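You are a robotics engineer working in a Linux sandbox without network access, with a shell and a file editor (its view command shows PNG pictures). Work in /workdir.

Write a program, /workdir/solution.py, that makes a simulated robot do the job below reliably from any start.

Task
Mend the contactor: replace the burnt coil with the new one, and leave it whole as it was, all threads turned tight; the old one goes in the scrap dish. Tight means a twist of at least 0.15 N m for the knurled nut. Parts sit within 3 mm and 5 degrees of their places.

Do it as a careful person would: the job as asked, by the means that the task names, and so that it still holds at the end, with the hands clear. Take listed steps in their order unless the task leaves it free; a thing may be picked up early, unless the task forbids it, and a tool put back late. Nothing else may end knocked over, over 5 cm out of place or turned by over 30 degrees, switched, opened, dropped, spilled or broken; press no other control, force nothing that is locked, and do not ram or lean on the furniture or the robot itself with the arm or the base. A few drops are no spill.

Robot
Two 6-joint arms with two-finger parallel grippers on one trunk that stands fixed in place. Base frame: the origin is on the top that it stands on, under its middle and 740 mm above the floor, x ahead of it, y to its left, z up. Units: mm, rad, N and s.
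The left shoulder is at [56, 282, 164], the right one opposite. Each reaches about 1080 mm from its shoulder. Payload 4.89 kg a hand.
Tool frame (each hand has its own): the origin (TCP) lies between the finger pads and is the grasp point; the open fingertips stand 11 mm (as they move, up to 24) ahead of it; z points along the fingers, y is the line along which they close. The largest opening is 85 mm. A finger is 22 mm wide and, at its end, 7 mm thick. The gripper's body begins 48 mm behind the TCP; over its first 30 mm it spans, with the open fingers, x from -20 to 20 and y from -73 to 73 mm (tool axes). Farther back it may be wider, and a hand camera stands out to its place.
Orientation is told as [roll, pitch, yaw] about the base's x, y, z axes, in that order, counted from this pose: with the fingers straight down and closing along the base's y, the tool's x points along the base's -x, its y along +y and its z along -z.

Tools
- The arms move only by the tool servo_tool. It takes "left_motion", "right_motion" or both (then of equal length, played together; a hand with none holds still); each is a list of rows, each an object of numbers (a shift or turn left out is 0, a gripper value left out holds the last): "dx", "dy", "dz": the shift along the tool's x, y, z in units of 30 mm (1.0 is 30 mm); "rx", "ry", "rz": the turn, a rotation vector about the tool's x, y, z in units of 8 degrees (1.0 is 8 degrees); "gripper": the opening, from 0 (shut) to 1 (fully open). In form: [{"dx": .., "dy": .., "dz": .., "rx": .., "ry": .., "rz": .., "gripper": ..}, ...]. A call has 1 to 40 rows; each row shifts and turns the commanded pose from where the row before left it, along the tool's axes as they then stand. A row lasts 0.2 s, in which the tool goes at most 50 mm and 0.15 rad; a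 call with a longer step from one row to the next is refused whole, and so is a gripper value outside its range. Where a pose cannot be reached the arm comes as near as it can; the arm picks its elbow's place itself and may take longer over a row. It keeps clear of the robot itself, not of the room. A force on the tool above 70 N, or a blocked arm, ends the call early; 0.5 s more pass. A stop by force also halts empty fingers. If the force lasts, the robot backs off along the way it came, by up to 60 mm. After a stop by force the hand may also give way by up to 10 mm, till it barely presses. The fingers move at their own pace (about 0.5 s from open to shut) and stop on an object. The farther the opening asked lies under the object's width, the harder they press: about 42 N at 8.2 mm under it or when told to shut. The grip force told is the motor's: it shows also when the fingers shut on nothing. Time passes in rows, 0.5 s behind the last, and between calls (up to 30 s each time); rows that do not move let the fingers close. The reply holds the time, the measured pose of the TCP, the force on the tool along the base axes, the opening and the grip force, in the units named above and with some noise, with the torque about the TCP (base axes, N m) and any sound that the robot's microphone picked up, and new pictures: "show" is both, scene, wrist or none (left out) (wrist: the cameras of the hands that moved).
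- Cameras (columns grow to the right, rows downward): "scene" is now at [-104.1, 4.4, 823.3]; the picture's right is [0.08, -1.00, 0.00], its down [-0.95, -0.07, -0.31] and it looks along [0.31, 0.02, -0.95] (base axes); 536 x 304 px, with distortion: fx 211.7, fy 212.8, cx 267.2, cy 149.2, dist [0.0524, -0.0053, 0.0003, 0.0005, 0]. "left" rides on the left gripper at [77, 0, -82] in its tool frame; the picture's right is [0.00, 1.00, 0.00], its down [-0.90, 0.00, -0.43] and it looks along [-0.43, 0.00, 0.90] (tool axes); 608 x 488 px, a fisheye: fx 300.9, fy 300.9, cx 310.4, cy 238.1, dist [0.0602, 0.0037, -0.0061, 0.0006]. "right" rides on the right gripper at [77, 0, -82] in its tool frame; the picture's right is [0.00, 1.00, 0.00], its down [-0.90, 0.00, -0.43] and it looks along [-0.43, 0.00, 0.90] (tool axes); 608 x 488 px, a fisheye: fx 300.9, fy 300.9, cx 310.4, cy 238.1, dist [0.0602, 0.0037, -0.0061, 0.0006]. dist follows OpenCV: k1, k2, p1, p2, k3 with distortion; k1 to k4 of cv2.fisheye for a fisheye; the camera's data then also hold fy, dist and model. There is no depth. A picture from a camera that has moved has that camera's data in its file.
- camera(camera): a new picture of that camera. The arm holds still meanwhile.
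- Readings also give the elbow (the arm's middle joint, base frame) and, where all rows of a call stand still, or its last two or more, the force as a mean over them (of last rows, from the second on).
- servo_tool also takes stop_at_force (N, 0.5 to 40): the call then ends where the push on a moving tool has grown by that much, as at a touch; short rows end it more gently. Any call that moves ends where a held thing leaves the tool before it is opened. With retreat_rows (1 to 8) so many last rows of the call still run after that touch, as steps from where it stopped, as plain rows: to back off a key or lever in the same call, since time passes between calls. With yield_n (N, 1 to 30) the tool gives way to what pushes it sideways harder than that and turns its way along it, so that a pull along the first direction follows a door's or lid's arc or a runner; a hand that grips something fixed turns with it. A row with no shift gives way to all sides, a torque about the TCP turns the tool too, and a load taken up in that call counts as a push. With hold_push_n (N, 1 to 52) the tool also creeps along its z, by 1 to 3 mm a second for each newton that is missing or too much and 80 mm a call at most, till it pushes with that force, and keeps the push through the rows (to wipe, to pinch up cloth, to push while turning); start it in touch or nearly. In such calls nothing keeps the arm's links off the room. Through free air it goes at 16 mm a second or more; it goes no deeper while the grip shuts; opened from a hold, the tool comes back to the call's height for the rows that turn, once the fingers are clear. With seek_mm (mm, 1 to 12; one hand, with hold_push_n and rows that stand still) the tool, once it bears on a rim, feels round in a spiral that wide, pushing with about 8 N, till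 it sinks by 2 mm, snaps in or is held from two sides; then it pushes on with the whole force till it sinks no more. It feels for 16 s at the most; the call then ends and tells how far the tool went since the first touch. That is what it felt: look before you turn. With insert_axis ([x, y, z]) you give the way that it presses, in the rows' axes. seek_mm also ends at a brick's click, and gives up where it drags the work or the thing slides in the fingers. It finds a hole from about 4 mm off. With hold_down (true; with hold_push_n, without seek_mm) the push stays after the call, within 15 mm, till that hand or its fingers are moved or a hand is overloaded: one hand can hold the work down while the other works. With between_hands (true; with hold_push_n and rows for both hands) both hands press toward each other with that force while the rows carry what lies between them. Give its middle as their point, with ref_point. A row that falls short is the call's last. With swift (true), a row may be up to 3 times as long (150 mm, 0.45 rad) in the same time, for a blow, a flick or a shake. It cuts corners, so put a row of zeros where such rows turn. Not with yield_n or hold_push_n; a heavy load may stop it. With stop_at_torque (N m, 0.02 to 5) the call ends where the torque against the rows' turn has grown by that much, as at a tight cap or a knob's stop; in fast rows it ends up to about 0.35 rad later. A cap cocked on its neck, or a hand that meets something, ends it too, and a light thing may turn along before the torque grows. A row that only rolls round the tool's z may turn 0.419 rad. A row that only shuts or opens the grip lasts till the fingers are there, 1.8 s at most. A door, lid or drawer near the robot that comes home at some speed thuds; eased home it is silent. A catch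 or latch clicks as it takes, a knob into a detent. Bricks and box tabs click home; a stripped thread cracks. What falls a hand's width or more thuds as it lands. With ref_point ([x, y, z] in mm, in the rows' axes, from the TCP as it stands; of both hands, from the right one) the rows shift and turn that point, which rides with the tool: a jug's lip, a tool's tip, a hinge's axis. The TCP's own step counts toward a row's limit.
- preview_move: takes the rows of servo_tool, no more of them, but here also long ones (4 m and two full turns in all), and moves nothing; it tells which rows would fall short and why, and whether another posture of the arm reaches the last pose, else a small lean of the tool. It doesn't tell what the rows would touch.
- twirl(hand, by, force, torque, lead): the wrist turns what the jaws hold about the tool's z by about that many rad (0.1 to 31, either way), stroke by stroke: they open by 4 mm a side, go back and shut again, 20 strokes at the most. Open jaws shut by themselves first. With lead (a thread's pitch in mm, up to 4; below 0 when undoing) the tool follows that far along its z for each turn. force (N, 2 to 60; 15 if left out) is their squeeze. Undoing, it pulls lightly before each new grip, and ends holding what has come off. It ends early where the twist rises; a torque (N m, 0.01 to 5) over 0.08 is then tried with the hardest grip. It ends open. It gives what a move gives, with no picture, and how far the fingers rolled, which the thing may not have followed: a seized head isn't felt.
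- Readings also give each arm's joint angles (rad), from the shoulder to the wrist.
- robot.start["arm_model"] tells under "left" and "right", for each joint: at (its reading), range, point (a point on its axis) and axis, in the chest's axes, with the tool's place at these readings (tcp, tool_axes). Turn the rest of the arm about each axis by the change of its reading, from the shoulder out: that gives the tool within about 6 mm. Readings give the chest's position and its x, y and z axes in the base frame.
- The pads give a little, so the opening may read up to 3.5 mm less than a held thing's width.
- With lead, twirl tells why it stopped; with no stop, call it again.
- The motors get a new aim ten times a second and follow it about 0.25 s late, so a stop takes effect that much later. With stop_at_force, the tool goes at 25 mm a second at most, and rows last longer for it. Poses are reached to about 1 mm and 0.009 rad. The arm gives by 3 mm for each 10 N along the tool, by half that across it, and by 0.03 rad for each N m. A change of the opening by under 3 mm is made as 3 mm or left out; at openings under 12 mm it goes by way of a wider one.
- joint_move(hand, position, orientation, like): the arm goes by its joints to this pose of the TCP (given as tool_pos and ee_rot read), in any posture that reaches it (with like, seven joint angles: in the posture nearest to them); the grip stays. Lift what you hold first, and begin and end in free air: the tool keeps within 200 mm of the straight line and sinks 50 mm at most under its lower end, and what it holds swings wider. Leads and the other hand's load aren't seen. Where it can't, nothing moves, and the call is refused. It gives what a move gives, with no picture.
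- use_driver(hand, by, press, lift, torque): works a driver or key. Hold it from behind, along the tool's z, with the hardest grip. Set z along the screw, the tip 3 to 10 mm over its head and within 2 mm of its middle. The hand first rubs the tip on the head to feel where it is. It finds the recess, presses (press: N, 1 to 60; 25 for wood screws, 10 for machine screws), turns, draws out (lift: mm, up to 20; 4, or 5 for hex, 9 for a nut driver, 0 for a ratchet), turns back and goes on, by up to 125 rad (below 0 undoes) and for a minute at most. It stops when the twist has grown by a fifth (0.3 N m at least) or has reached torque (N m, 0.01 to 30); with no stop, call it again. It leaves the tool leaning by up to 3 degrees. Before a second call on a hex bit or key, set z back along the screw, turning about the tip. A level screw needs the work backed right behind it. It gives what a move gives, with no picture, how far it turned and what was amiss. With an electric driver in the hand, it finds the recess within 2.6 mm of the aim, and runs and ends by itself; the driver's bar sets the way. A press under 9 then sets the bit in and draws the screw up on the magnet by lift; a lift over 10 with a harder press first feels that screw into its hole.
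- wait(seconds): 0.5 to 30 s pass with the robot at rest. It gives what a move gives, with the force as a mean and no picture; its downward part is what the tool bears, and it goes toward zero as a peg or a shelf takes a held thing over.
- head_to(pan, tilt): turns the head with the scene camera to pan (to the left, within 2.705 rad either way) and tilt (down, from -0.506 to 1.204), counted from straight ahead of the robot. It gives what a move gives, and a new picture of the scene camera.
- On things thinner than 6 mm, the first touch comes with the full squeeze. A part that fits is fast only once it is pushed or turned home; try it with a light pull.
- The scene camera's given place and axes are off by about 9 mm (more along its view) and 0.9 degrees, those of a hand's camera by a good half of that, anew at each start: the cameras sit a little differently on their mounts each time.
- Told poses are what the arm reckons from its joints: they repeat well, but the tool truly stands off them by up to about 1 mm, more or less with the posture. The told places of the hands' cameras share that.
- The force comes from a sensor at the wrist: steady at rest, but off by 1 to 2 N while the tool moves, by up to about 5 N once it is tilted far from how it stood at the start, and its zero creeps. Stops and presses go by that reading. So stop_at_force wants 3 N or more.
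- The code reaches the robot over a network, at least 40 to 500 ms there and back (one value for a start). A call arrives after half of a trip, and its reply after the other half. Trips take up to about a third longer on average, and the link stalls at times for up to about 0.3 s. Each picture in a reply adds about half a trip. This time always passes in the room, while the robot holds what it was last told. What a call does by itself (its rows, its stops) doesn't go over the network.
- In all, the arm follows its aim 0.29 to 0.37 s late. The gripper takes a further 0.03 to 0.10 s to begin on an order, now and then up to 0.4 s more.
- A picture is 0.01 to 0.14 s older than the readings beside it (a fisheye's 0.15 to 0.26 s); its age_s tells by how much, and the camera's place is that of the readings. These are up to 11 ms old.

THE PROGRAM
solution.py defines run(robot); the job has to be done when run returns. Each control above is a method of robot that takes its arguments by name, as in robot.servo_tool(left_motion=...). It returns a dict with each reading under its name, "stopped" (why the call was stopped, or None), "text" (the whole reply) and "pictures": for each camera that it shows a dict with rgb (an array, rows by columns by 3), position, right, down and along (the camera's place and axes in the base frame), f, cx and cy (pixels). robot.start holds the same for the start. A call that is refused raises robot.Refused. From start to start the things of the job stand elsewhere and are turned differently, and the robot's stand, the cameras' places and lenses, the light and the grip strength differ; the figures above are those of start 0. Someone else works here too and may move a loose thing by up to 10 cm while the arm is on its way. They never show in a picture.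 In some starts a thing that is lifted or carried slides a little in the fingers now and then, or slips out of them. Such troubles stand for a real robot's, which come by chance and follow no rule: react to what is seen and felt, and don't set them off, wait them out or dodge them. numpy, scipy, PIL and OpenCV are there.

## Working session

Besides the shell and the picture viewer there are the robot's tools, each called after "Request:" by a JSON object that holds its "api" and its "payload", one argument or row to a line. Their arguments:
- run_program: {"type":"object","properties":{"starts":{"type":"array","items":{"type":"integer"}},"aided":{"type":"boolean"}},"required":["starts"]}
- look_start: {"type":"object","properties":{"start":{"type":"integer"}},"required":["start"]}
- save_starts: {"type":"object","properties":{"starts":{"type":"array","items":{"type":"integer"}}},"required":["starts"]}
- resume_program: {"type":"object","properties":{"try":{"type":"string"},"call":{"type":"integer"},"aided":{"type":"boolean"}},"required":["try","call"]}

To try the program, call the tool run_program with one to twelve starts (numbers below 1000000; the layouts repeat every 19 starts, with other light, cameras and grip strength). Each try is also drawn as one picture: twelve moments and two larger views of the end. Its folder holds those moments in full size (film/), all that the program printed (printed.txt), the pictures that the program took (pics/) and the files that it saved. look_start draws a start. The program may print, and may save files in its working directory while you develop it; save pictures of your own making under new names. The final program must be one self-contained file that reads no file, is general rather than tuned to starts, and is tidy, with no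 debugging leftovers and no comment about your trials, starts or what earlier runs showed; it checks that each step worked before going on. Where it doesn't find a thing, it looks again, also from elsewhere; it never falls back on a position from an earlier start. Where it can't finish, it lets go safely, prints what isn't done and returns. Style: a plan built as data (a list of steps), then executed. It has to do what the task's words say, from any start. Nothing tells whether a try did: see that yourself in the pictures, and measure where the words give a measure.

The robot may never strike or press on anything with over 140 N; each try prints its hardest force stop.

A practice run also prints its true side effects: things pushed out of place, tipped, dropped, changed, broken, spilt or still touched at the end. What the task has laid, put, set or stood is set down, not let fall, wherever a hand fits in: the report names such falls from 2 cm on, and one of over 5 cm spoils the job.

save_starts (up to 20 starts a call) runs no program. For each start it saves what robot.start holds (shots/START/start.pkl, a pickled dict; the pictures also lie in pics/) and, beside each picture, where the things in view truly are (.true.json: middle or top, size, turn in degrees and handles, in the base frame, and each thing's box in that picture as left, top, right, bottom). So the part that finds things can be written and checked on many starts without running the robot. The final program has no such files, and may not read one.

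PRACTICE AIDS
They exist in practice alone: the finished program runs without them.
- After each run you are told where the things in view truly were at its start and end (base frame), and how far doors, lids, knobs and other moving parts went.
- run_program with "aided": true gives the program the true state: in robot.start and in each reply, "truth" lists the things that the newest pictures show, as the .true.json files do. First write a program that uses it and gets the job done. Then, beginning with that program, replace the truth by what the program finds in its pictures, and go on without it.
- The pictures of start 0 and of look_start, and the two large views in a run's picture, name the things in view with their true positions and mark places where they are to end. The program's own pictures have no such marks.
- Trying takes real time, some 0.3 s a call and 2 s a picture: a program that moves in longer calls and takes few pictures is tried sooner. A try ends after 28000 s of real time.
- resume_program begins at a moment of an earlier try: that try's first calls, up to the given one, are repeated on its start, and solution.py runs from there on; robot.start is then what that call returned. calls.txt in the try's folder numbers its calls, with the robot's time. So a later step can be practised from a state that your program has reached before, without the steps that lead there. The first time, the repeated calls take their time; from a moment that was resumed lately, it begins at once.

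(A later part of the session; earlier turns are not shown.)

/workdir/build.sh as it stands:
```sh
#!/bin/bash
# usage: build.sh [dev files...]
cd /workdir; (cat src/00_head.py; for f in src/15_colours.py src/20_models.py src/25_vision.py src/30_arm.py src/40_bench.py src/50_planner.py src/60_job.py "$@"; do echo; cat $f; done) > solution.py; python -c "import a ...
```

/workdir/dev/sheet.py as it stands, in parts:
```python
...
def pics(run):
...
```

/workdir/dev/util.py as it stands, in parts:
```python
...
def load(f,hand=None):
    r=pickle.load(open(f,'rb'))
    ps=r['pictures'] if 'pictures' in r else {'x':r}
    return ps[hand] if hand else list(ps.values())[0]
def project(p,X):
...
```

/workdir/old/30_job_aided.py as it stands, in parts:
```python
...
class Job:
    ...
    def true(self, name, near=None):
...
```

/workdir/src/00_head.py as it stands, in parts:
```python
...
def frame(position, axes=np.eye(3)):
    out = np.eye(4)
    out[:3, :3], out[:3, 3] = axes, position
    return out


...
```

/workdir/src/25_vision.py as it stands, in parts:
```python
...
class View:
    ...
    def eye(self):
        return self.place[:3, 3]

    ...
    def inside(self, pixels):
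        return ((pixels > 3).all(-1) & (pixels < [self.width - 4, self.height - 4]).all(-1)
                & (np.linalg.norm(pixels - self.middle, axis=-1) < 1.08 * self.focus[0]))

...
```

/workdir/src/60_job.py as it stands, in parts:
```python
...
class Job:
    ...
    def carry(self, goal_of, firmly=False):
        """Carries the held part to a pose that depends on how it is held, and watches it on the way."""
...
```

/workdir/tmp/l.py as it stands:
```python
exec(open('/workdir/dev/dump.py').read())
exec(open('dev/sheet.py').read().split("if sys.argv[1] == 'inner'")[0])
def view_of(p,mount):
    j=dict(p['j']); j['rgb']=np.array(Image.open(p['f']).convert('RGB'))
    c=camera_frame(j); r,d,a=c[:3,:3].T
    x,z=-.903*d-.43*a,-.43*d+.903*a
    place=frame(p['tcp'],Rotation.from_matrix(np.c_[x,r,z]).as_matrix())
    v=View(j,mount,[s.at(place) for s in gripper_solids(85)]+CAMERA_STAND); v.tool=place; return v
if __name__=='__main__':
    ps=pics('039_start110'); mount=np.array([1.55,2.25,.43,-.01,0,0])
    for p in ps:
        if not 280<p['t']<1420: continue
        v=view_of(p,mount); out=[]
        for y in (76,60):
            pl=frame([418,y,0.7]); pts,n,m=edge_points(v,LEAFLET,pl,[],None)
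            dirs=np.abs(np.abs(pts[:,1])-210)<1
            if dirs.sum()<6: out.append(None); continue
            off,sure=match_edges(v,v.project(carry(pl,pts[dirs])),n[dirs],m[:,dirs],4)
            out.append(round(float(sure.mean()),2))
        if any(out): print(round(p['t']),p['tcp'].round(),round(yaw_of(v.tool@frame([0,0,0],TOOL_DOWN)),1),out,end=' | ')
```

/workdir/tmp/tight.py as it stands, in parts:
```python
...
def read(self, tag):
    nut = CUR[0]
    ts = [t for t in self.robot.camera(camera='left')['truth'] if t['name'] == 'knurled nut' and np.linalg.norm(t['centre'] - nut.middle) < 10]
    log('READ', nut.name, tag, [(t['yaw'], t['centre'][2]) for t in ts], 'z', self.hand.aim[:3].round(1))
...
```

```bash
cd /workdir && sed -n 1,300p src/60_job*
```

```text
# ---------------------------------------------------------------- the job

SURVEY_POSES = [(260, 150, 350, 0, 0.2), (260, -40, 350, 0, 0.2), (280, -220, 370, 0, 0.2), (330, 260, 380, 0, 0),
                (240, 40, 380, -1.6, 0), (240, 40, 380, 1.4, 0)]
CALIBRATION_POSES = [(0, -35, 150, 0, 0), (0, 35, 150, 0, 0), (0, 0, 135, 1.3, 0), (10, 0, 190, 0, 0.35),
                     (0, 0, 135, -1.3, 0), (0, 0, 135, -2.6, 0), (0, 0, 130, 0, 0)]
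BENCH_MIDDLE = np.array([250.0, 0.0])
NUDGES = [(0, 0), (0, 0), (0.9, 0), (-0.9, 0), (0, 0.9), (0, -0.9), (1.7, 0), (-1.7, 0)]
THREAD_PITCH = 0.8
SEATING_TORQUE = 0.25
TIGHTENING_TORQUE = 0.4
ATTEMPTS = 10


class Job:
    def __init__(self, robot):
        self.robot = robot
        self.hand, self.idle, self.bench = Hand(robot, 'left'), Hand(robot, 'right'), Bench()
        self.planner = Planner(self.hand, self.idle, self.bench)
        self.mount = np.zeros(6)
        self.overviews = []

    # ---- moving and looking

    def travel(self, goal, width=None):
        hand = self.hand
        hand.follow(self.planner.way_to(goal, max(hand.width, width or 0)), width=width)

    def venture(self, action, *arguments):
        """Does something that the job can do without; returns None if it fails."""
        try:
            return action(*arguments)
        except (Failure, self.robot.Refused):
            self.hand.reset()
            return None

    def look(self):
        hand = self.hand
        if hand.part:
            hand.part.place = hand.place @ hand.hold
        robot_solids = [solid.at(hand.place) for solid in gripper_solids(hand.width)]
        return View(self.robot.camera(camera=hand.side)['pictures'][hand.side], self.mount,
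                    robot_solids + CAMERA_STAND + hand.shoulder() + self.idle.shoulder())

    def look_from(self, pose):
        self.travel(pose, FULL_OPEN)
        view = self.look()
        self.bench.mat.add(view)
        return view

    def spot_on_mat(self, thing, **options):
        """Looks over the bench, from more and more places, till a thing that stands upright is seen."""
        for count in range(max(len(self.overviews), 2), len(SURVEY_POSES) + 1):
            self.overviews += [self.look_from(pose) for pose in SURVEY_POSES[len(self.overviews):count]]
            best = self.bench.scan(thing, self.overviews, BENCH_MIDDLE, 350, **options)[0]
            if best.colours * count > 0.4 and best.edges > 0.06:
                thing.place, thing.doubt = best.place, 0.0
                return
        self.overviews = []
        raise Failure(f'the {thing.name} is not to be seen')

    def examine(self, part, place, last):
        """Looks from three sides at the place where a part may lie; tells whether it is there."""
        part.place, part.doubt, poses, views = place, max(part.model.radius - 15, 20), [], []
        for _ in range(3):
            poses.append(self.planner.viewpoint(part, poses))
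            views.append(self.look_from(poses[-1]))
        return self.bench.examine(part, views, last)

    def candidates(self, part, pose):
        """Looks round from a pose, or from above a part's last place; returns the places where it may lie."""
        view = self.look_from(self.planner.viewpoint(part, distance=300.0) if pose is None else pose)
        self.bench.watch_dish(view)
        below = view.eye - view.place[:3, 2] * view.eye[2] / view.place[2, 2]
        places = np.array([sighting.place for sighting in self.bench.scan(part, [view], below, 260, np.eye(3))
                           if sighting.colours > 0 and sighting.score > 0.4]).reshape(-1, 4, 4)
        return list(places[apart(places, NUT, 70, 2)])

    def find(self, part):
        """Searches for a part whose place is not known: round where it was last, then everywhere."""
        if not part.doubt:
            return
        last = part.model.laid(part.place, 0)
        for number, pose in enumerate([None, *SURVEY_POSES]):
            part.place, part.doubt = last, np.inf
            places = (self.venture(self.candidates, part, pose) or []) + [self.bench.seat(part)] * (number == 1)
            if any(self.venture(self.examine, part, place, last) for place in places):
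                return
        part.place, part.doubt = last, np.inf
        raise Failure(f'the {part.name} is not to be seen')

    # ---- handling

    def rise(self, part):
        """Goes straight up till the fingertips are clear of a part."""
        hand = self.hand
        tips = hand.aim[2] + lowest(gripper_points(round(hand.width)), hand.aim[4])
        hand.follow([raised(hand.aim, max(part.points[:, 2].max() + 20 - tips, 5))], step=20)

    def ease_out(self, part):
        """Pushes a part gently out of a place where the fingers cannot get round it."""
        hand = self.hand
        start, end = self.planner.push_way(part)
        self.travel(raised(start, 40), 0)
        self.travel(start)
        part.doubt = np.inf
        hand.play(hand.rows_to(end, 4), stop_at_force=6)
        hand.reset()
        hand.feel_to(hand.aim[2] + 50, force=25, step=10)

    def take(self, part, stand_up=True):
        """Takes a part where it is seen to lie, and returns the grasp."""
        hand, bench, planner = self.hand, self.bench, self.planner
        for _ in range(6):
            examined = bool(part.doubt)
            self.find(part)
            grasp, planned = self.venture(planner.grasp, part, part.place, stand_up), part.place
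            if not grasp:
                self.ease_out(part)
                continue
            tips = grasp.pose[2] + lowest(gripper_points(round(grasp.opening)), grasp.pose[4])
            above = raised(grasp.pose, part.points[:, 2].max() + 18 - tips)
            self.travel(above, grasp.opening)
            if planner.visible(above, part) > 0.7:
                bench.locate(part, [self.look()])
            elif not examined:
                part.doubt = np.inf
            if not part.doubt and shift_between(part.model, planned, part.place) < 3:
                break
        else:
            raise Failure(f'the {part.name} does not stay in sight')
        turned = 0 if part.model.round else yaw_of(part.place @ np.linalg.inv(planned))
        pose = grasp.pose + np.r_[(part.middle - carry(planned, part.model.middle))[:2], 0, turned, 0]
        hand.settle(raised(pose, above[2] - pose[2] - 10))
        planner.failed.append(grasp.pose)
        if hand.lower(pose[2], pose[2], step=8) > 3:
            raise Failure(f'the fingers met something at the {part.name}')
        hand.grip(0)
        if abs(hand.width - grasp.width + 0.5) > 3.5 if grasp.straight else hand.width < 10:
            raise Failure(f'the fingers did not close on the {part.name}')
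        hand.part, part.doubt = part, 0.0 if grasp.straight else 8.0
        hand.hold = np.linalg.inv(hand.place) @ part.place if grasp.straight else grasp.hold
        hand.hold[1, 3] *= not grasp.straight
        self.lift()
        planner.failed.pop()
        return grasp

    def check_hold(self):
        """Checks that the part is still in the fingers, and how; returns how far it has slid."""
        hand = self.hand
        part, before = hand.part, hand.hold
        if hand.width < 8:
            raise Failure(f'the {part.name} has slipped out')
        if part.doubt:
            return 0.0
        if not self.bench.measure_held(part, self.look(), hand.place[:3, :3]):
            part.doubt = 15.0
            return part.doubt
        hand.hold = np.linalg.inv(hand.place) @ part.place
        return shift_between(part.model, before, hand.hold)

    def height_for(self, floor, pitch):
        """The height of the TCP at which the held part stands on a floor."""
        return floor - lowest(carry(self.hand.hold, self.hand.part.model.hull), pitch)

    def lift(self):
        """Draws the held part straight up till it is clear of what it stood on or in."""
        hand, part = self.hand, self.hand.part
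        part.place = hand.place @ hand.hold
        clear = Planner.HOVER if not self.bench.on_contactor(part) else 112 if part.doubt else part.entry + 10
        for _ in range(3):
            start, height = hand.aim[2], self.height_for(clear, hand.aim[4])
            if start > height - 2:
                return
            if hand.feel_to(height, force=25, step=10):
                hand.lower(start, start)
                self.release()
                raise Failure(f'the {part.name} is caught')
            self.check_hold()

    def carry(self, goal_of, firmly=False):
        """Carries the held part to a pose that depends on how it is held, and watches it on the way."""
        hand = self.hand
        for _ in range(4):
            if firmly and not self.held_firmly():
                raise Failure(f'the {hand.part.name} has slid in the fingers')
            way = self.planner.way_to(goal_of(), hand.width)
            stops = [stop for start, end in pairwise([hand.aim, *way]) for stop in between(start, end, 160, 9)]
            for stop in stops:
                hand.follow([stop], step=25)
                if self.check_hold() > 2:
                    break
            else:
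                return
        raise Failure(f'the {hand.part.name} keeps sliding in the fingers')

    def held_firmly(self):
        """Whether the held part is known to hang straight and deep enough to be fitted."""
        hand, part = self.hand, self.hand.part
        offset = np.linalg.inv(part.straight_hold) @ hand.hold
        return (not part.doubt and part.slides[0] < -offset[2, 3] < part.slides[1] and tilt_of(offset) < 0.06
                and (part.model.round or abs(wrap(yaw_of(offset), PI)) < 0.1))

    def release(self):
        hand = self.hand
        part, hand.part = hand.part, None
        part.place = hand.place @ hand.hold
        hand.grip(hand.width + 12)
        self.rise(part)
        return part

    def hover(self, pose):
        """Carries the held part to just above the place where this pose sets it down."""
        part = self.hand.part
        self.carry(lambda: np.r_[pose[:2], self.height_for(Planner.HOVER + part.doubt, pose[4]), pose[3:]])

    def set_down(self, pose, floor=0.0):
        """Sets the held part down by touch, lets go of it and looks at how it lies.
        A touch that comes too early is trusted only if it came just so at the place before."""
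        hand, part, pitch = self.hand, self.hand.part, pose[4]
        self.hover(pose)
        expected = self.height_for(floor, pitch)
        tips_down = floor + 1.5 - lowest(gripper_points(round(hand.width)), pitch)
        early = hand.lower(expected, max(expected - 5 - 3 * part.doubt, tips_down), step=3)
        before, part.touch = part.touch, early
        if early > 6 + part.doubt and abs(early - before) > 4 and self.check_hold() < 4:
            raise Failure(f'something lies where the {part.name} was to go')
        self.release()
        part.place = part.model.rested(part.place, floor)
        if part.doubt or not self.bench.locate(part, [self.look()]):
            part.doubt = np.inf

    def put_aside(self, swing=0.0):
        """Sets the held part down on a free place, turned by a swing of the hand."""
        hand, part = self.hand, self.hand.part
        spot, part.spot = part.spot, None
        if spot is None or part.doubt or not self.bench.has_room(part, spot):
            spot = self.planner.free_spot(part, hand.hold, hand.aim[4] + swing, hand.aim[:3])
        try:
            self.set_down(spot)
        except Failure:
            self.bench.mat.block(carry(tool_frame(spot) @ hand.hold, part.model.middle)[:2], 40)
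            raise

    def pose_for(self, place):
        """The pose of the tool that brings the held part to a place."""
        hand = self.hand
        yaw = yaw_of(place) - (0 if hand.part.model.round else yaw_of(frame([0, 0, 0], TOOL_DOWN) @ hand.hold))
        pose = hand.wound(np.r_[place[:3, 3], yaw, 0])
        pose[:3] -= tool_axes(pose) @ hand.hold[:3, 3]
        return pose

    def insert(self, part):
        """Lowers the held part into its seat by touch; where it lands on a rim, it aims anew."""
        hand, bench = self.hand, self.bench
        seat = bench.seat(part)
        sunk = Bench.THREAD * part.model.round
        for nudge in NUDGES:
            def goal(foot):
                return self.pose_for(seat @ frame([*nudge, foot - part.seat[2]]))
            self.carry(lambda: goal(part.entry + 9), firmly=True)
            hand.settle(goal(part.entry + 3))
            expected = goal(part.seat[2] + sunk)[2]
            if hand.lower(expected, expected - 4, force=5, step=3) < 2.5:
                break
            self.check_hold()
            if not part.doubt and part.place[2, 3] < part.seat[2] + sunk + 2:
                break
            self.lift()
        else:
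            raise Failure(f'the {part.name} does not go in')
        self.release()
        part.place = seat @ frame(sunk * UP)
        bench.locate(part, [self.look()])

    def straddle(self, nut, end):
        """Brings the open fingers round a nut on its stud; returns the yaws between which they can turn."""
        hand = self.hand
        stroke = self.planner.stroke_range(np.r_[nut.place[:3, 3] + nut.grip * UP, 0, 0])
        self.travel(np.r_[nut.place[:3, 3] + (nut.grip + 28) * UP, stroke[end], 0], 38)
        if not self.bench.locate(nut, [self.look()]) or not self.bench.seated(nut):
            raise Failure(f'the {nut.name} is not on its stud')
        pose = np.r_[nut.place[:3, 3] + nut.grip * UP, stroke[end], 0]
        hand.settle(raised(pose, 16))
        if hand.lower(pose[2], pose[2], step=8) > 3:
            raise Failure(f'the fingers met something at the {nut.name}')
        return stroke

    def spin(self, rise, low, high):
        """Turns a nut by strokes so that it rises or sinks by so much; ends gripping it."""
        hand, total = self.hand, rise / THREAD_PITCH * 2 * PI
        count = int(np.ceil(abs(total) / (high - low)))
        limit = {'stop_at_torque': SEATING_TORQUE} if rise < 0 else {}
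        for _ in range(count):
            begin = (low + high - total / count) / 2
            rows = [{'gripper': 34 / FULL_OPEN}, *hand.rows_to(np.r_[hand.aim[:3], begin, 0]), {}, {'gripper': 0.0},
                    *hand.rows_to(raised(hand.aim, rise / count)),
                    *hand.rows_to(np.r_[hand.aim[:3], begin + total / count, 0]), {}]
            if hand.play(rows, **limit) or hand.width < 18:
```

```bash
cd /workdir && sed -n 300,560p src/60_job*; cat tmp/c.py; cat tmp/cut.py; cat dev/trace.py
```

```text
            if hand.play(rows, **limit) or hand.width < 18:
                raise Failure('the nut does not turn freely in the fingers')

    def twirl(self, start, by, torque):
        """Turns the nut between the open fingers on by an angle; tells whether the twist rose to the torque."""
        hand = self.hand
        hand.grip(34)
        hand.follow([start])
        hand.reply = self.robot.twirl(hand=hand.side, by=by, force=15, torque=torque, lead=THREAD_PITCH)
        stopped = hand.reply['stopped']
        hand.reset()
        if stopped and 'torque asked for' not in stopped:
            raise Failure(stopped)
        return bool(stopped)

    def tighten(self, start):
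        """Runs a nut down and turns it tight, with a margin since the knurl makes the felt twist uneven."""
        for _ in range(6):
            down = self.twirl(start, 12.0, SEATING_TORQUE)
            start = raised(start, min(self.hand.aim[2] - start[2], 0))
            if down:
                break
        else:
            return False
        for _ in range(3):
            self.twirl(start, 1.5, TIGHTENING_TORQUE)
        return self.twirl(start, 1.0, SEATING_TORQUE)

    def recover(self, part):
        """Gets the hand empty and clear after something has gone wrong."""
        hand = self.hand
        hand.reset()
        if hand.part:
            hand.part.mishap = True
        if hand.part and hand.width > 8:
            self.check_hold()
            self.lift()
            self.put_aside()
            return
        if hand.part:
            hand.part.place, hand.part = hand.place @ hand.hold, None
        if 8 < hand.width and hand.reading('finger_force') > 10:
            hand.grip(hand.width + 12)
        if part:
            part.doubt = np.inf
        if hand.aim[2] < 220:
            hand.feel_to(hand.aim[2] + 30, force=25, step=10)

    # ---- the steps

    def clear_view(self, _):
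        """Raises both hands and takes the idle one out of the way."""
        idle = self.idle
        for hand in (idle, self.hand):
            hand.follow([np.r_[hand.aim[:2], 390, 0, 0]])
        idle.follow([np.r_[idle.hub[:2] + [350, -330 * idle.inward], 390, 0, 0]])
        self.hand.follow([SURVEY_POSES[0]])
        self.hand.reset()

    def calibrate(self, _):
        """Finds the contactor, and measures it and the camera's mount together from several sides."""
        bench, base = self.bench, self.bench.base
        self.mount[:] = 0
        built_in = [part for name, part in bench.parts.items() if name != 'new coil']
        for thing in (base, *built_in):
            thing.doubt = np.inf
        self.spot_on_mat(bench.leaflet, turns=np.arange(-3, 4) * 0.12)
        self.spot_on_mat(base, model=WHOLE)
        poses = CALIBRATION_POSES + np.r_[base.place[:2, 3], 0, 0, 0]
        views = [view for pose in poses if (view := self.venture(self.look_from, pose))]
        for reaches in ((24, 16, 10, 6, 3), (3, 2, 2)):
            place, found = fit_edges(views, WHOLE, base.place, [10, 10, 0, 0, 0, 0.1], [], None, reaches, self.mount)
            base.place = mark_in_front(views, WHOLE, place, [])
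        if len(views) < 4 or found < base.crisp:
            raise Failure('the contactor is not seen clearly')
        for part in built_in:
            part.place, part.doubt = bench.seat(part), 0.0

    def survey(self, _):
        """Finds the other things, and keeps places free for the parts that come off."""
        bench = self.bench
        self.spot_on_mat(bench.leaflet, turns=np.arange(-3, 4) * 0.12)
        self.spot_on_mat(bench.dish)
        self.spot_on_mat(bench.parts['new coil'])
        for part in (bench.parts[name] for name in ('cover', 'armature', 'near nut', 'far nut')):
            part.spot = None
            part.spot = self.planner.free_spot(part, part.straight_hold, 0.0, part.middle)

    def unscrew(self, nut):
        hand, bench = self.hand, self.bench
        self.find(nut)
        if bench.seated(nut):
            stroke = self.straddle(nut, 0)
            left = max(nut.seat[2] + Bench.THREAD - nut.place[2, 3], 0)
            for rise in (left + 0.3, 0.5, 0.7, 1.5):
                self.spin(rise, *stroke)
                gripping = hand.aim
                if not hand.feel_to(gripping[2] + 5, step=1.5):
                    break
                hand.follow([gripping])
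            else:
                raise Failure(f'the {nut.name} does not come off')
            hand.part, hand.hold = nut, nut.straight_hold
            self.lift()
            self.put_aside()
        self.remove(nut)

    def remove(self, part):
        for _ in range(4):
            self.find(part)
            if not self.bench.on_contactor(part) and not self.bench.in_dish(part):
                part.mishap = False
                return
            self.put_aside(self.take(part).swing)
        raise Failure(f'the {part.name} does not lie on the mat')

    def scrap(self, part):
        bench, dish = self.bench, self.bench.dish
        if dish.doubt:
            self.overviews = []
            self.spot_on_mat(dish)
        self.find(part)
        if bench.in_dish(part) and not part.mishap:
            return
        part.mishap = False
        self.take(part, stand_up=False)
        self.hover(self.planner.dish_spot())
        if not bench.relocate(dish, [self.look()]):
            raise Failure('the dish is not where it was')
        self.set_down(self.planner.dish_spot(), Bench.DISH_FLOOR)
        self.find(part)
        if not bench.in_dish(part):
            raise Failure(f'the {part.name} is not in the dish')

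    def check_scrap(self, part):
        view = self.look_from(self.planner.viewpoint(part))
        self.bench.relocate(self.bench.dish, [view])
        self.bench.locate(part, [view])
        self.scrap(part)

    def fit(self, part):
        """Puts a part in its seat; after a mishap it first makes sure of the part beneath."""
        if part.mishap:
            self.remove(part)
            if part.covers:
                self.bench.parts[part.covers].doubt = np.inf
                self.fit(self.bench.parts[part.covers])
        for _ in range(10):
            self.find(part)
            if self.bench.seated(part):
                return
            grasp = self.take(part)
            if self.held_firmly():
                self.insert(part)
            else:
                self.put_aside(grasp.swing)
        raise Failure(f'the {part.name} is not in its seat')

    def screw_on(self, nut):
        hand, bench = self.hand, self.bench
        self.find(nut)
        loose, nut.mishap = not bench.seated(nut), False
        self.fit(nut)
        low, high = self.straddle(nut, 1)
        if loose:
            self.spin(-np.clip(nut.place[2, 3] - nut.seat[2] - 0.9, 0, Bench.THREAD - 0.9), low, high)
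        tight = self.tighten(np.r_[hand.aim[:3], min(high, (low + high) / 2 + 1.6), 0])
        self.rise(nut)
        if not bench.locate(nut, [self.look()]) or not tight:
            raise Failure(f'the {nut.name} is not tight')
        if nut.place[2, 3] > nut.seat[2] + 1.5:
            self.unscrew(nut)
            raise Failure(f'the {nut.name} jams before it is down')

    def withdraw(self, _):
        """Takes the hand up and away from the work."""
        self.travel(raised(self.hand.aim, max(250 - self.hand.aim[2], 0)))

    # ---- running the plan

    def do(self, step):
        """Does a step; whenever it goes wrong, it gets the hand clear and begins the step anew."""
        part = self.bench.parts.get(step.part)
        for attempt in range(ATTEMPTS):
            try:
                if attempt:
                    self.recover(part)
                return step.action(self, part)
            except (Failure, self.robot.Refused) as failure:
                trouble = failure
        raise Failure(str(trouble))

    def let_go(self, _):
        """Lowers what the hand still holds till it touches, wherever that is, and opens the fingers."""
        hand = self.hand
        if hand.part:
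            hand.reset()
            hand.feel_to(self.height_for(0, hand.aim[4]))
            self.release()

    def give_up(self):
        """Sets down what the hand holds and takes the hand away."""
        for action in (self.recover, self.let_go, self.withdraw):
            self.venture(action, None)


@dataclass
class Step:
    action: callable
    part: str
    words: str


PLAN = [
    Step(Job.clear_view, None, 'raise the hands'),
    Step(Job.calibrate, None, 'find the contactor'),
    Step(Job.survey, None, 'find the dish and the new coil'),
    Step(Job.unscrew, 'near nut', 'take the near nut off'),
    Step(Job.unscrew, 'far nut', 'take the far nut off'),
    Step(Job.remove, 'cover', 'take the cover off'),
    Step(Job.remove, 'armature', 'take the armature out'),
    Step(Job.scrap, 'burnt coil', 'put the burnt coil in the dish'),
    Step(Job.fit, 'new coil', 'put the new coil in'),
    Step(Job.fit, 'armature', 'put the armature back'),
    Step(Job.fit, 'cover', 'put the cover back'),
    Step(Job.screw_on, 'near nut', 'screw the near nut tight'),
    Step(Job.screw_on, 'far nut', 'screw the far nut tight'),
    Step(Job.screw_on, 'near nut', 'go over the near nut again, now that the cover is drawn down'),
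    Step(Job.screw_on, 'far nut', 'go over the far nut again'),
    Step(Job.check_scrap, 'burnt coil', 'check that the burnt coil lies in the dish'),
    Step(Job.withdraw, None, 'take the hand away'),
]


def run(robot):
    job = Job(robot)
    for number, step in enumerate(PLAN):
        try:
            job.do(step)
        except Exception as trouble:
            print(f'Stopped: {trouble}. Not done: {"; ".join(left.words for left in PLAN[number:])}.')
            job.give_up()
            return
    print('The contactor is mended.')
exec(open('/workdir/dev/dump.py').read())
import glob,time
b,th,vs,d=undump(glob.glob('runs/040_start113/d*calib*')[0])
mount=d['mount']
def fit(place,m0,sched,spread=[10,10,0,0,0,0.1]):
    mount[:]=m0
    for reaches in sched:
        place,found=fit_edges(vs,WHOLE,place,spread,[],None,reaches,mount)
    return place,found
for x,y in ((193.9,143.2),(200,140),(210,140),(220,140)):
    for sched in (((24,16,10,6,3),(3,2,2)),((24,16,10,6,3),(24,16,10,6,3),(3,2,2)),((24,24,16,16,10,10,6,6,3),(3,2,2))):
        t=time.time(); p,f=fit(frame([x,y,0]),0,sched); print(x,y,len(sum(sched,())),P(p),round(f,2),mount*[1,1,1,1e3,1e3,1e3],round(time.time()-t,1))
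p,f=fit(frame([193.9,143.2,0]),0,((24,16,10,6,3),(3,2,2)))
ims=[]
for v in vs[:6]:
    im=(255*(v.rgb/255)**.7).astype(np.uint8); im=cv2.resize(im,None,fx=2,fy=2)
    pts=edge_points(v,WHOLE,p,[],None)[0]; px=v.project(carry(p,pts))*2+.5
    for q in px.round().astype(int): cv2.circle(im,tuple(q),1,(255,0,0),-1)
    c=px.mean(0).astype(int); x0,y0=np.clip(c-280,0,[1216-560,976-560]); ims.append(im[y0:y0+560,x0:x0+560])
cv2.imwrite('tmp/all.png',np.vstack([np.hstack(ims[:3]),np.hstack(ims[3:])])[...,::-1])
ATTEMPTS = 2
_cal = Job.calibrate
def cal(self, _):
    views = []; lf = self.look_from
    self.look_from = lambda pose: (views.append(lf(pose)) or views[-1])
    _fe = fit_edges
    def fe(*a, **k):
        r = _fe(*a, **k)
        if len(a) > 7 and a[7] is not None: log('calib', brief(a[2]), '->', brief(r[0]), r[1], a[7].round(4) * [1, 1, 1, 1000, 1000, 1000], loud=True)
        return r
    globals()['fit_edges'] = fe
    try: _cal(self, _)
    finally:
        globals()['fit_edges'] = _fe; del self.look_from
        dump('calib', self.bench.base, views)
PLAN[1].action = cal
PLAN = PLAN[:4]


# ======== dev trace
import pickle, time, traceback, functools
np.set_printoptions(suppress=True, linewidth=200, precision=2)
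LOG = open('log.txt', 'w'); JOB = None; DEPTH = [0]; SPOT = [0]; NV = [0]; TRUTH = [None]
SAVE = globals().get('SAVE', 'trouble')
def log(*a, loud=False):
    t = JOB.hand.reply['time_s'] if JOB else 0
    print(f'{t:6.1f} ' + ' ' * DEPTH[0], *a, file=LOG, flush=True)
    if loud: print(t, ' '.join(map(str, a))[:130 if 'Traceback' not in str(a[0]) else 3000])
def brief(x):
    if isinstance(x, Thing): return x.name
    if isinstance(x, Step): return x.words
    if isinstance(x, Grasp): return f'Grasp({x.pose} open {x.opening:.0f} w {x.width:.0f} swing {x.swing:.2f} {x.straight})'
    if isinstance(x, Sighting): return f'S({brief(x.place)} c{x.colours:.2f} e{x.edges:.2f})'
    if isinstance(x, View): return f'v{x.n}'
    if isinstance(x, np.ndarray) and x.shape == (4, 4): return f'P({x[:3, 3].round(1)} yaw {np.degrees(yaw_of(x)):.0f} tilt {np.degrees(tilt_of(x)):.0f})'
    if isinstance(x, (list, tuple)): return '[' + ' '.join(brief(y) for y in x[:5]) + ']'
    if isinstance(x, float): return f'{x:.2f}'
    if callable(x): return 'f'
    return str(x).replace('\n', '')[:70]
def traced(cls, name, enter=True):
    f = getattr(cls, name)
    @functools.wraps(f)
    def g(self, *a, **k):
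        if enter: log(name, *map(brief, a))
        DEPTH[0] += 1; t0 = time.process_time(); SPOT[0] += name == 'free_spot'
        try: r = f(self, *a, **k)
        except Exception as e:
            if not hasattr(e, 'told') and not (name == 'grasp' and SPOT[0]):
                e.told = 1; log('!!', name, type(e).__name__, re.sub(r'stopped in row.*?: |; the comm.*', '', str(e))[:150], JOB.hand.part.name if JOB.hand.part else '', JOB.hand.pose.round(), loud='purpose' not in str(e))
                if not isinstance(e, Failure): log(traceback.format_exc(), loud=True)
            raise
        finally: DEPTH[0] -= 1; SPOT[0] -= name == 'free_spot'
        if not enter and not (name == 'grasp' and SPOT[0]): log(name, *map(brief, a), '->', brief(r), f'({time.process_time() - t0:.1f}s)')
        return r
    setattr(cls, name, g)
TN = {'near nut': 'knurled nut', 'far nut': 'knurled nut', 'cover': 'contactor cover', 'leaflet': 'contactor leaflet'}
def true_of(thing):
    ts = [t for t in TRUTH[0] or [] if t['name'] == TN.get(thing.name, thing.name)]
    if not ts or thing.place is None: return ''
    t = min(ts, key=lambda t: np.linalg.norm(t['centre'] - thing.middle))
    return f"err {(thing.middle - t['centre']).round(1)} true tilt {t['tilt']} yaw {t['yaw'] + 90}"
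_init = Job.__init__
def init(self, robot):
    global JOB
    _init(self, robot); JOB = self
    cam = robot.camera
    def camera(**k):
        r = cam(**k); TRUTH[0] = r.get('truth'); self.last = r; return r
    def twirl(**k):
        r = robot.twirl(**k); log('twirl', r['stopped'], '|', r['text'][-200:].replace('\n', ' ')); return r
    def servo_tool(**k):
        r = robot.servo_tool(**k)
        for key in r:
            if 'sound' in key and r[key]: log('SOUND', r[key])
        return r
    self.robot = self.hand.robot = type('R', (), {'camera': staticmethod(camera), 'twirl': staticmethod(twirl), 'servo_tool': staticmethod(servo_tool), '__getattr__': lambda s, n: getattr(robot, n)})()
Job.__init__ = init
_look = Job.look
def look(self):
    v = _look(self); NV[0] += 1; v.n = NV[0]; v.reply = self.last
    v.state = {k: x for k, x in self.hand.reply.items() if k not in ('pictures', 'truth')}
    return v
Job.look = look
def dump(kind, thing, views, **more):
    b = JOB.bench
    things = {t.name: (t.place, t.doubt) for t in (b.base, b.dish, b.leaflet, *b.parts.values())}
    vs = [dict(picture=v.reply['pictures']['left'], truth=v.reply.get('truth'), state=v.state, solids=[(s.material, s.place, s.half, s.hole, s.round) for s in v.robot_solids]) for v in views]
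    pickle.dump(dict(name=thing.name, views=vs, things=things, mount=JOB.mount, border=b.mat.border, free=b.mat.free, **more), open(f'd{views[-1].n:03d}_{kind}_{thing.name.replace(" ", "_")}.pkl', 'wb'))
_accept = Bench.accept
def accept(self, thing, views, s, expected=False):
    r = _accept(self, thing, views, s, expected)
    log('accept' if r else 'REJECT', thing.name, brief(views), brief(s), expected, true_of(thing if r else replace(thing, place=s.place)), loud=False)
    return r
Bench.accept = accept
for _n in ('examine', 'scan', 'locate'):
    def _mk(n):
        f = getattr(Bench, n)
        def g(self, thing, views, *a, **k):
            if n == 'examine' or (n == 'scan' and len(a) > 2) or SAVE == 'all': dump(n, thing, views, args=a[:2])
            before = thing.place, thing.doubt
            r = f(self, thing, views, *a, **k)
            if n == 'locate' and not r and SAVE != 'all':
                after = thing.place, thing.doubt; thing.place, thing.doubt = before; dump(n, thing, views); thing.place, thing.doubt = after
            return r
        setattr(Bench, n, g)
    _mk(_n)
_held = Bench.measure_held
def held(self, part, view, axes):
    before = part.place; sights = []; _s = self.sight
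    self.sight = lambda *a, **k: (sights.append(_s(*a, **k)) or sights[-1])
    r = _held(self, part, view, axes); del self.sight
    h = np.linalg.inv(JOB.hand.place) @ part.place; d = shift_between(part.model, before, part.place)
    log('held' if r and d < 2 else 'SLID' if r else 'UNSEEN', part.name, brief(view), h[:3, 3].round(1), f'tilt {np.degrees(tilt_of(part.place)):.1f}', *[f'c{s[0].colours:.2f} e{s[0].edges:.2f}' for s in sights], 'w', JOB.hand.width, true_of(part), loud=not r or d >= 6)
    if not r or SAVE == 'all':
        after, part.place = part.place, before; dump('held', part, [view], axes=axes); part.place = after
    return r
Bench.measure_held = held
for _n in ('do', 'take', 'lift', 'carry', 'set_down', 'put_aside', 'insert', 'straddle', 'spin', 'recover', 'ease_out', 'examine', 'release', 'give_up'): traced(Job, _n)
for _n in ('way_to', 'grasp', 'free_spot', 'viewpoint', 'dish_spot', 'push_way', 'stroke_range'): traced(Planner, _n, False)
traced(Bench, 'scan', False); traced(Bench, 'sight_freely', False); traced(Hand, 'lower', False)
_reaches = Hand.reaches
def reaches(self, stops, leading=0):
    r = _reaches(self, stops, leading)
    if not r: log('out of reach', brief(stops[leading:]))
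    return r
Hand.reaches = reaches
_run = run
def run(robot):
    _run(robot); log('end', 'cpu', round(time.process_time()), 'views', NV[0], 'mount', JOB.mount, loud=True)
SEEN = {}
def watch(r):
    for t in r.get('truth') or []:
        if t['name'] in ('contactor leaflet', 'scrap dish'):
            if t['name'] in SEEN and np.linalg.norm(np.subtract(t['centre'], SEEN[t['name']])) > 1.8: log('MOVED', t['name'], SEEN[t['name']], t['centre'], loud=True)
            if t['name'] not in SEEN or np.linalg.norm(np.subtract(t['centre'], SEEN[t['name']])) > 1.8: SEEN[t['name']] = t['centre']
_look2 = Job.look
def look2(self):
    v = _look2(self); watch(self.last); return v
Job.look = look2
_survey = Job.survey
def survey(self, _):
    _survey(self, _); b = self.bench
    for th in (b.leaflet, b.dish):
        c = SEEN.get(TN.get(th.name, th.name))
        if c: log('survey', th.name, 'err', (th.place[:2, 3] - c[:2]).round(1), 'yaw', np.degrees(yaw_of(th.place)).round(1), loud=True)
PLAN[2].action = survey
```

```bash
cd /workdir && ls shots | head -30; python3 - <<'E'
import json,glob
for s in (0,1,2,15):
    for f in glob.glob(f'shots/{s}/pics/*scene*.true.json')+glob.glob(f'shots/{s}/*scene*.true.json'):
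        d=json.load(open(f))
        d=d if isinstance(d,list) else d.get('things',d)
        for t in d:
            if 'leaflet' in t['name']: print(s,t)
E
cat tmp/l2.py; ls runs | tail -30; cat dev/sheet.py | head -40
```

```text
0
1
10
11
12
13
14
15
16
17
18
2
3
4
5
6
7
8
9
0 {'name': 'contactor leaflet', 'centre': [434.0, 31.0, 133.0], 'size': [420.0, 193.0, 265.0], 'yaw': -85.0, 'tilt': 0, 'foot_top_z': [0.0, 265.0], 'box': [208, 36, 333, 113]}
1 {'name': 'contactor leaflet', 'centre': [498.0, -3.0, 133.0], 'size': [420.0, 193.0, 265.0], 'yaw': -81.0, 'tilt': 0, 'foot_top_z': [0.0, 265.0], 'box': [74, 24, 235, 163]}
2 {'name': 'contactor leaflet', 'centre': [373.0, 161.0, 133.0], 'size': [420.0, 193.0, 265.0], 'yaw': -99.0, 'tilt': 0, 'foot_top_z': [0.0, 265.0], 'box': [133, 107, 261, 187]}
15 {'name': 'contactor leaflet', 'centre': [418.0, 76.0, 133.0], 'size': [420.0, 193.0, 265.0], 'yaw': -90.0, 'tilt': 0, 'foot_top_z': [0.0, 265.0], 'box': [110, 22, 266, 135]}
exec(open('dev/sheet.py').read().split("if sys.argv[1] == 'inner'")[0])
ps=[p for p in pics(sys.argv[1]) if float(sys.argv[2])<=p['t']<=float(sys.argv[3])]
ims=[]
for p in ps:
    im=Image.open(p['f']).convert('RGB').resize((400,321)).rotate(180); im=Image.fromarray((255*(np.array(im)/255)**.7).astype(np.uint8)); ImageDraw.Draw(im).text((5,305),f"{p['t']:.0f}s {p['tcp'].round()}",fill='red'); ims.append(im)
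out=Image.new('RGB',(1600,321*-(-len(ims)//4)))
for i,im in enumerate(ims): out.paste(im,(i%4*400,i//4*321))
out.save('tmp/all.png')
037_start55
037_start56
037_start57
037_start58
037_start59
037_start60
038_start56
038_start57
038_start58
038_start59
038_start61
038_start62
038_start63
038_start64
039_start110
039_start111
039_start112
039_start113
039_start114
039_start115
039_start116
039_start117
039_start118
039_start119
040_start113
041_start110
042_start110
043_start110
044_start110
045_start110
# usage: sheet.py inner RUNPREFIX s:x:y ... | sheet.py span RUN t0 t1
import sys, glob, json, numpy as np
from PIL import Image, ImageDraw
def pics(run):
    times = {int(l.split()[0]): float(l.split()[1]) for l in open(f'runs/{run}/calls.txt')}
    out = []
    for f in sorted(glob.glob(f'runs/{run}/pics/*_left.json'), key=lambda f: int(f.split('/')[-1].split('_')[0])):
        j = json.load(open(f)); r, d, a = (np.array(j[k]) for k in ('right', 'down', 'along'))
        x, z = -.903 * d - .43 * a, -.43 * d + .903 * a
        out.append(dict(f=f[:-4] + 'png', j=j, tcp=np.array(j['position']) - 77 * x + 82 * z, n=int(f.split('/')[-1].split('_')[0])))
    cams = [int(l.split()[0]) for l in open(f'runs/{run}/calls.txt') if 'camera' in l]
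    for p, c in zip(out[1:], cams): p['t'] = times[c]
    return out[1:]
def crop(p, point, half, size, label):
    j = p['j']; v = np.array([j['right'], j['down'], j['along']]) @ (np.array(point) - j['position'])
    r = np.hypot(*v[:2]); th = np.arctan2(r, v[2]); c = v[:2] / r * th * (1 + .06 * th * th) * j['f'] + [j['cx'], j['cy']]
    im = Image.open(p['f']).convert('RGB').crop((c[0] - half, c[1] - half, c[0] + half, c[1] + half)).resize((size, size), Image.LANCZOS)
    im = Image.fromarray((255 * (np.array(im) / 255) ** .7).astype(np.uint8)[::-1, ::-1].copy()); ImageDraw.Draw(im).text((3, 3), label, fill='red'); return im
def save(ims, cols, name):
    s = ims[0].size[0]; out = Image.new('RGB', (cols * s, -(-len(ims) // cols) * s))
    for i, im in enumerate(ims): out.paste(im, (i % cols * s, i // cols * s))
    out.save(name)
if sys.argv[1] == 'inner':
    ims = []
    for a in sys.argv[3:]:
        s, x, y = map(int, a.split(':')); ps = pics(f'{sys.argv[2]}_start{s}')
        on = [np.hypot(*(p['tcp'][:2] - [x, y])) < 7 for p in ps]
        ends = [p for p, a, b in zip(ps, on, on[1:] + [False]) if a and not b]
        print(s, [(round(p['t']), round(p['tcp'][2])) for p in ends])
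        ims += [crop(p, [x, y, z], h, 200, f"{s} {p['t']:.0f}s") for p, z, h in zip(ends[-3:], (35, 55, 65), (90, 95, 135))]
    save(ims, 6, 'tmp/inner.png')
else:
    ps = [p for p in pics(sys.argv[2]) if float(sys.argv[3]) <= p['t'] <= float(sys.argv[4])]
    save([crop(p, p['tcp'] - [0, 0, 25], 135, 160, f"{p['t']:.0f}s {p['tcp'].round().astype(int)}") for p in ps], 8, 'tmp/span.png')
```

```bash
cd /workdir && ./build.sh && cat > tmp/l5.py <<'E'
exec(open('tmp/l.py').read().split("if __name__")[0])
import sys
ps=pics('039_start110'); mount=np.array([1.55,2.25,.43,-.01,0,0])
# list views whose eye looks sideways at the leaflet
out=[]
for p in ps:
    if p['t']>620: break
    v=view_of(p,mount)
    c=np.array([[418,76+210,133],[418,76-210,133],[514,286,265],[514,286,0]])
    px=v.project(c); ins=v.inside(px)
    out.append((round(p['t']),v.eye.round(),ins.astype(int)))
for o in out:
    if o[2].any(): print(o)
E
OMP_NUM_THREADS=1 python3 tmp/l5.py x 2>&1 | tail -50; cat dev/dump.py
```

```text
2003 solution.py
(14, array([203., 151., 444.]), array([1, 1, 1, 1]))
(17, array([204., -39., 444.]), array([1, 1, 0, 1]))
(24, array([ 81.,  55., 231.]), array([1, 1, 0, 1]))
(27, array([ 80., 124., 230.]), array([0, 1, 0, 1]))
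(31, array([134.,  17., 216.]), array([0, 0, 0, 1]))
(35, array([123.,  89., 292.]), array([0, 0, 0, 1]))
(46, array([ 80.,  90., 211.]), array([0, 0, 0, 1]))
(140, array([-25., 158., 218.]), array([0, 0, 0, 1]))
(228, array([181.,  -9., 218.]), array([0, 1, 0, 1]))
(231, array([181.,  -8., 144.]), array([0, 0, 0, 1]))
(238, array([181.,  -9., 140.]), array([0, 0, 0, 1]))
(242, array([ 86.,  90., 201.]), array([0, 0, 0, 1]))
(256, array([ 85.,  90., 238.]), array([1, 1, 0, 1]))
(260, array([-26., 146., 238.]), array([0, 0, 0, 1]))
(263, array([-138.,  203.,  239.]), array([0, 0, 0, 1]))
(277, array([ 86.,  90., 193.]), array([0, 0, 0, 1]))
(288, array([ 85.,  91., 172.]), array([0, 0, 0, 1]))
(290, array([ 85.,  91., 186.]), array([0, 0, 0, 1]))
(298, array([ 58., 163., 321.]), array([1, 1, 0, 1]))
(305, array([106., 236., 192.]), array([0, 0, 0, 1]))
(332, array([ 86.,  91., 164.]), array([0, 0, 0, 1]))
(343, array([ 86.,  87., 167.]), array([0, 0, 0, 1]))
(346, array([ 85.,  87., 181.]), array([0, 0, 0, 1]))
(349, array([ 42.,  15., 181.]), array([0, 0, 0, 1]))
(459, array([ -78., -176.,  180.]), array([0, 0, 0, 1]))
(462, array([  -7., -127.,  180.]), array([0, 0, 0, 1]))
(465, array([ 39., -18., 180.]), array([0, 0, 0, 1]))
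(468, array([ 85.,  91., 180.]), array([0, 0, 0, 1]))
(470, array([ 85.,  91., 165.]), array([0, 0, 0, 1]))
(481, array([ 85.,  91., 166.]), array([0, 0, 0, 1]))
(487, array([119., 148., 105.]), array([1, 0, 0, 1]))
(549, array([313., 281., 323.]), array([1, 0, 0, 1]))
(561, array([248., 463., 187.]), array([0, 0, 0, 1]))
(566, array([374., 523., 162.]), array([1, 1, 0, 1]))
(612, array([316., 558., 320.]), array([1, 0, 0, 1]))
(618, array([315., 393., 239.]), array([1, 1, 0, 1]))
exec(open('/workdir/dev/lib.py').read())
for _f in ['30_arm','40_bench','50_planner']:
    exec(compile(open(f'/workdir/src/{_f}.py').read(),_f,'exec'))
np.set_printoptions(suppress=True, linewidth=200, precision=2)
TN = {'near nut': 'knurled nut', 'far nut': 'knurled nut', 'cover': 'contactor cover', 'leaflet': 'contactor leaflet'}
def undump(f):
    d=pickle.load(open(f,'rb')); b=Bench(); b.mat.border,b.mat.free=d['border'],d['free']; b.mat.far_edge=np.flatnonzero(d['free'].sum(1)>40).max(initial=0)*5-300
    things={t.name:t for t in (b.base,b.dish,b.leaflet,*b.parts.values())}
    for n,(p,db) in d['things'].items(): things[n].place,things[n].doubt=p,db
    vs=[]
    for x in d['views']:
        v=View(x['picture'],d['mount'],[Solid(*s) for s in x['solids']]); v.truth,v.state=x['truth'],x['state']; vs.append(v)
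    return b,things[d['name']],vs,d
def truth_of(th,vs,near=None):
    ts=[t for v in vs for t in v.truth or [] if t['name']==TN.get(th.name,th.name)]
    return min(ts,key=lambda t:np.linalg.norm(t['centre']-(th.middle if near is None else near))) if ts else None
def P(x): return f'P({x[:3, 3].round(1)} yaw {np.degrees(yaw_of(x)):.0f} tilt {np.degrees(tilt_of(x)):.0f})'
def full(v,g=.7): return (255*(v.rgb/255)**g).astype(np.uint8)[::-1,::-1].copy()
```

```bash
cd /workdir && cat > tmp/l5.py <<'E'
exec(open('tmp/l.py').read().split("if __name__")[0])
ps=pics('039_start110'); mount=np.array([1.55,2.25,.43,-.01,0,0])
ims=[]
B=frame([418,76,0])
def line(im,v,a,b,c,s):
    pts=carry(B,np.linspace(a,b,60)); px=v.project(pts)
    for q in (px[v.inside(px)]*s).round().astype(int): cv2.circle(im,tuple(q),1,c,-1)
for p in ps:
    if round(p['t']) in (14,17,549,566,612,618):
        v=view_of(p,mount); s=1.0; im=cv2.resize((255*(v.rgb/255)**.7).astype(np.uint8),None,fx=s,fy=s)
        for y in (-210,210):
            line(im,v,[-96,y,0],[96,y,265],(255,0,0),s); line(im,v,[-96,y,0],[96,y,0],(0,0,255),s)
        line(im,v,[96,-210,265],[96,210,265],(255,0,0),s); line(im,v,[-96,-210,0],[-96,210,0],(0,0,255),s)
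        ims.append(im[::-1,::-1])
cv2.imwrite('tmp/all.png',np.vstack([np.hstack(ims[:3]),np.hstack(ims[3:])])[...,::-1])
E
OMP_NUM_THREADS=1 python3 tmp/l5.py x 2>&1 | tail
```

```text
(no output)
```

View /workdir/tmp/all.png

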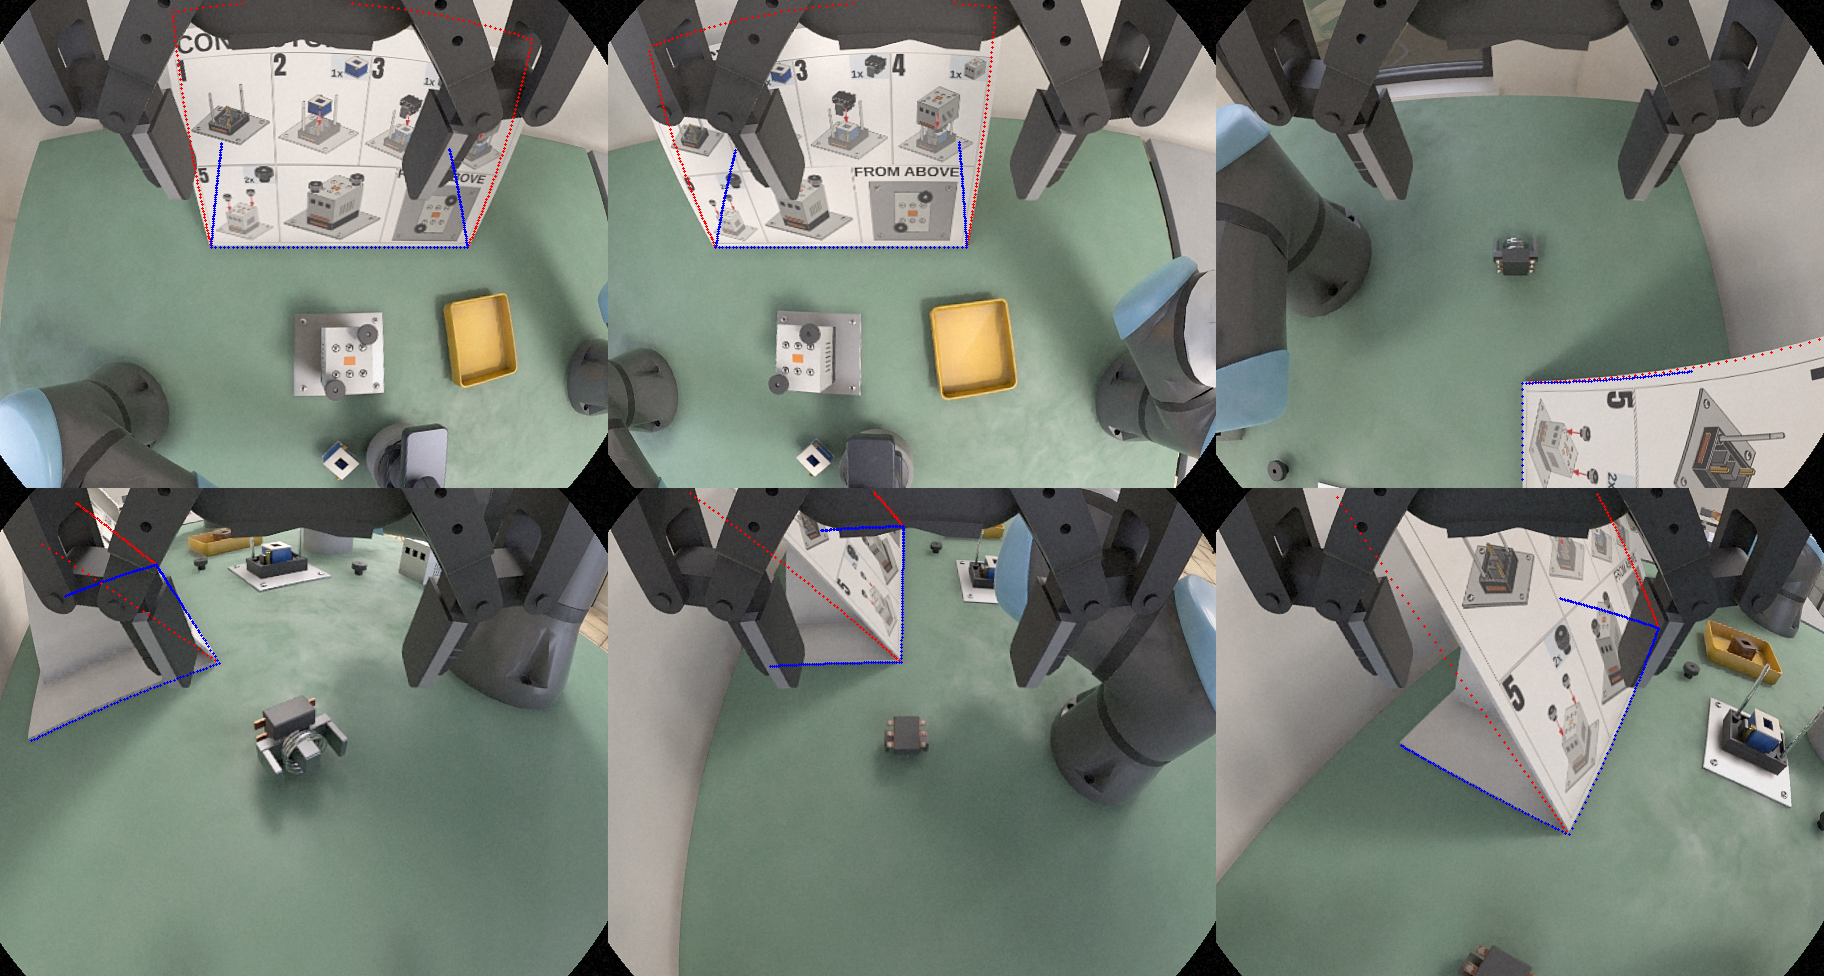

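```bash
cd /workdir && cat > tmp/l5.py <<'E'
exec(open('tmp/l.py').read().split("if __name__")[0])
ps=pics('039_start110'); mount=np.array([1.55,2.25,.43,-.01,0,0])
ims=[]
B=frame([418,76,0])
def line(im,v,a,b,c,s):
    pts=carry(B,np.linspace(a,b,40)); px=v.project(pts)
    for q in (px[v.inside(px)]*s).round().astype(int): cv2.circle(im,tuple(q),1,c,-1)
for p in ps:
    if round(p['t']) in (14,612,618):
        v=view_of(p,mount); s=2.0; im=cv2.resize((255*(v.rgb/255)**.7).astype(np.uint8),None,fx=s,fy=s)
        for y in (-210,210):
            for x,c in ((0,(0,160,0)),(30,(0,0,255)),(57,(255,0,0))): line(im,v,[-96,y,0],[x,y,265],c,s)
        ims.append(im[::-1,::-1][:760,250:1100] if p['t']<20 else im[::-1,::-1][:760,100:700] if p['t']<615 else im[::-1,::-1][:760,250:850])
cv2.imwrite('tmp/all.png',np.hstack(ims)[...,::-1])
E
OMP_NUM_THREADS=1 python3 tmp/l5.py x 2>&1 | tail
```

```text
(no output)
```

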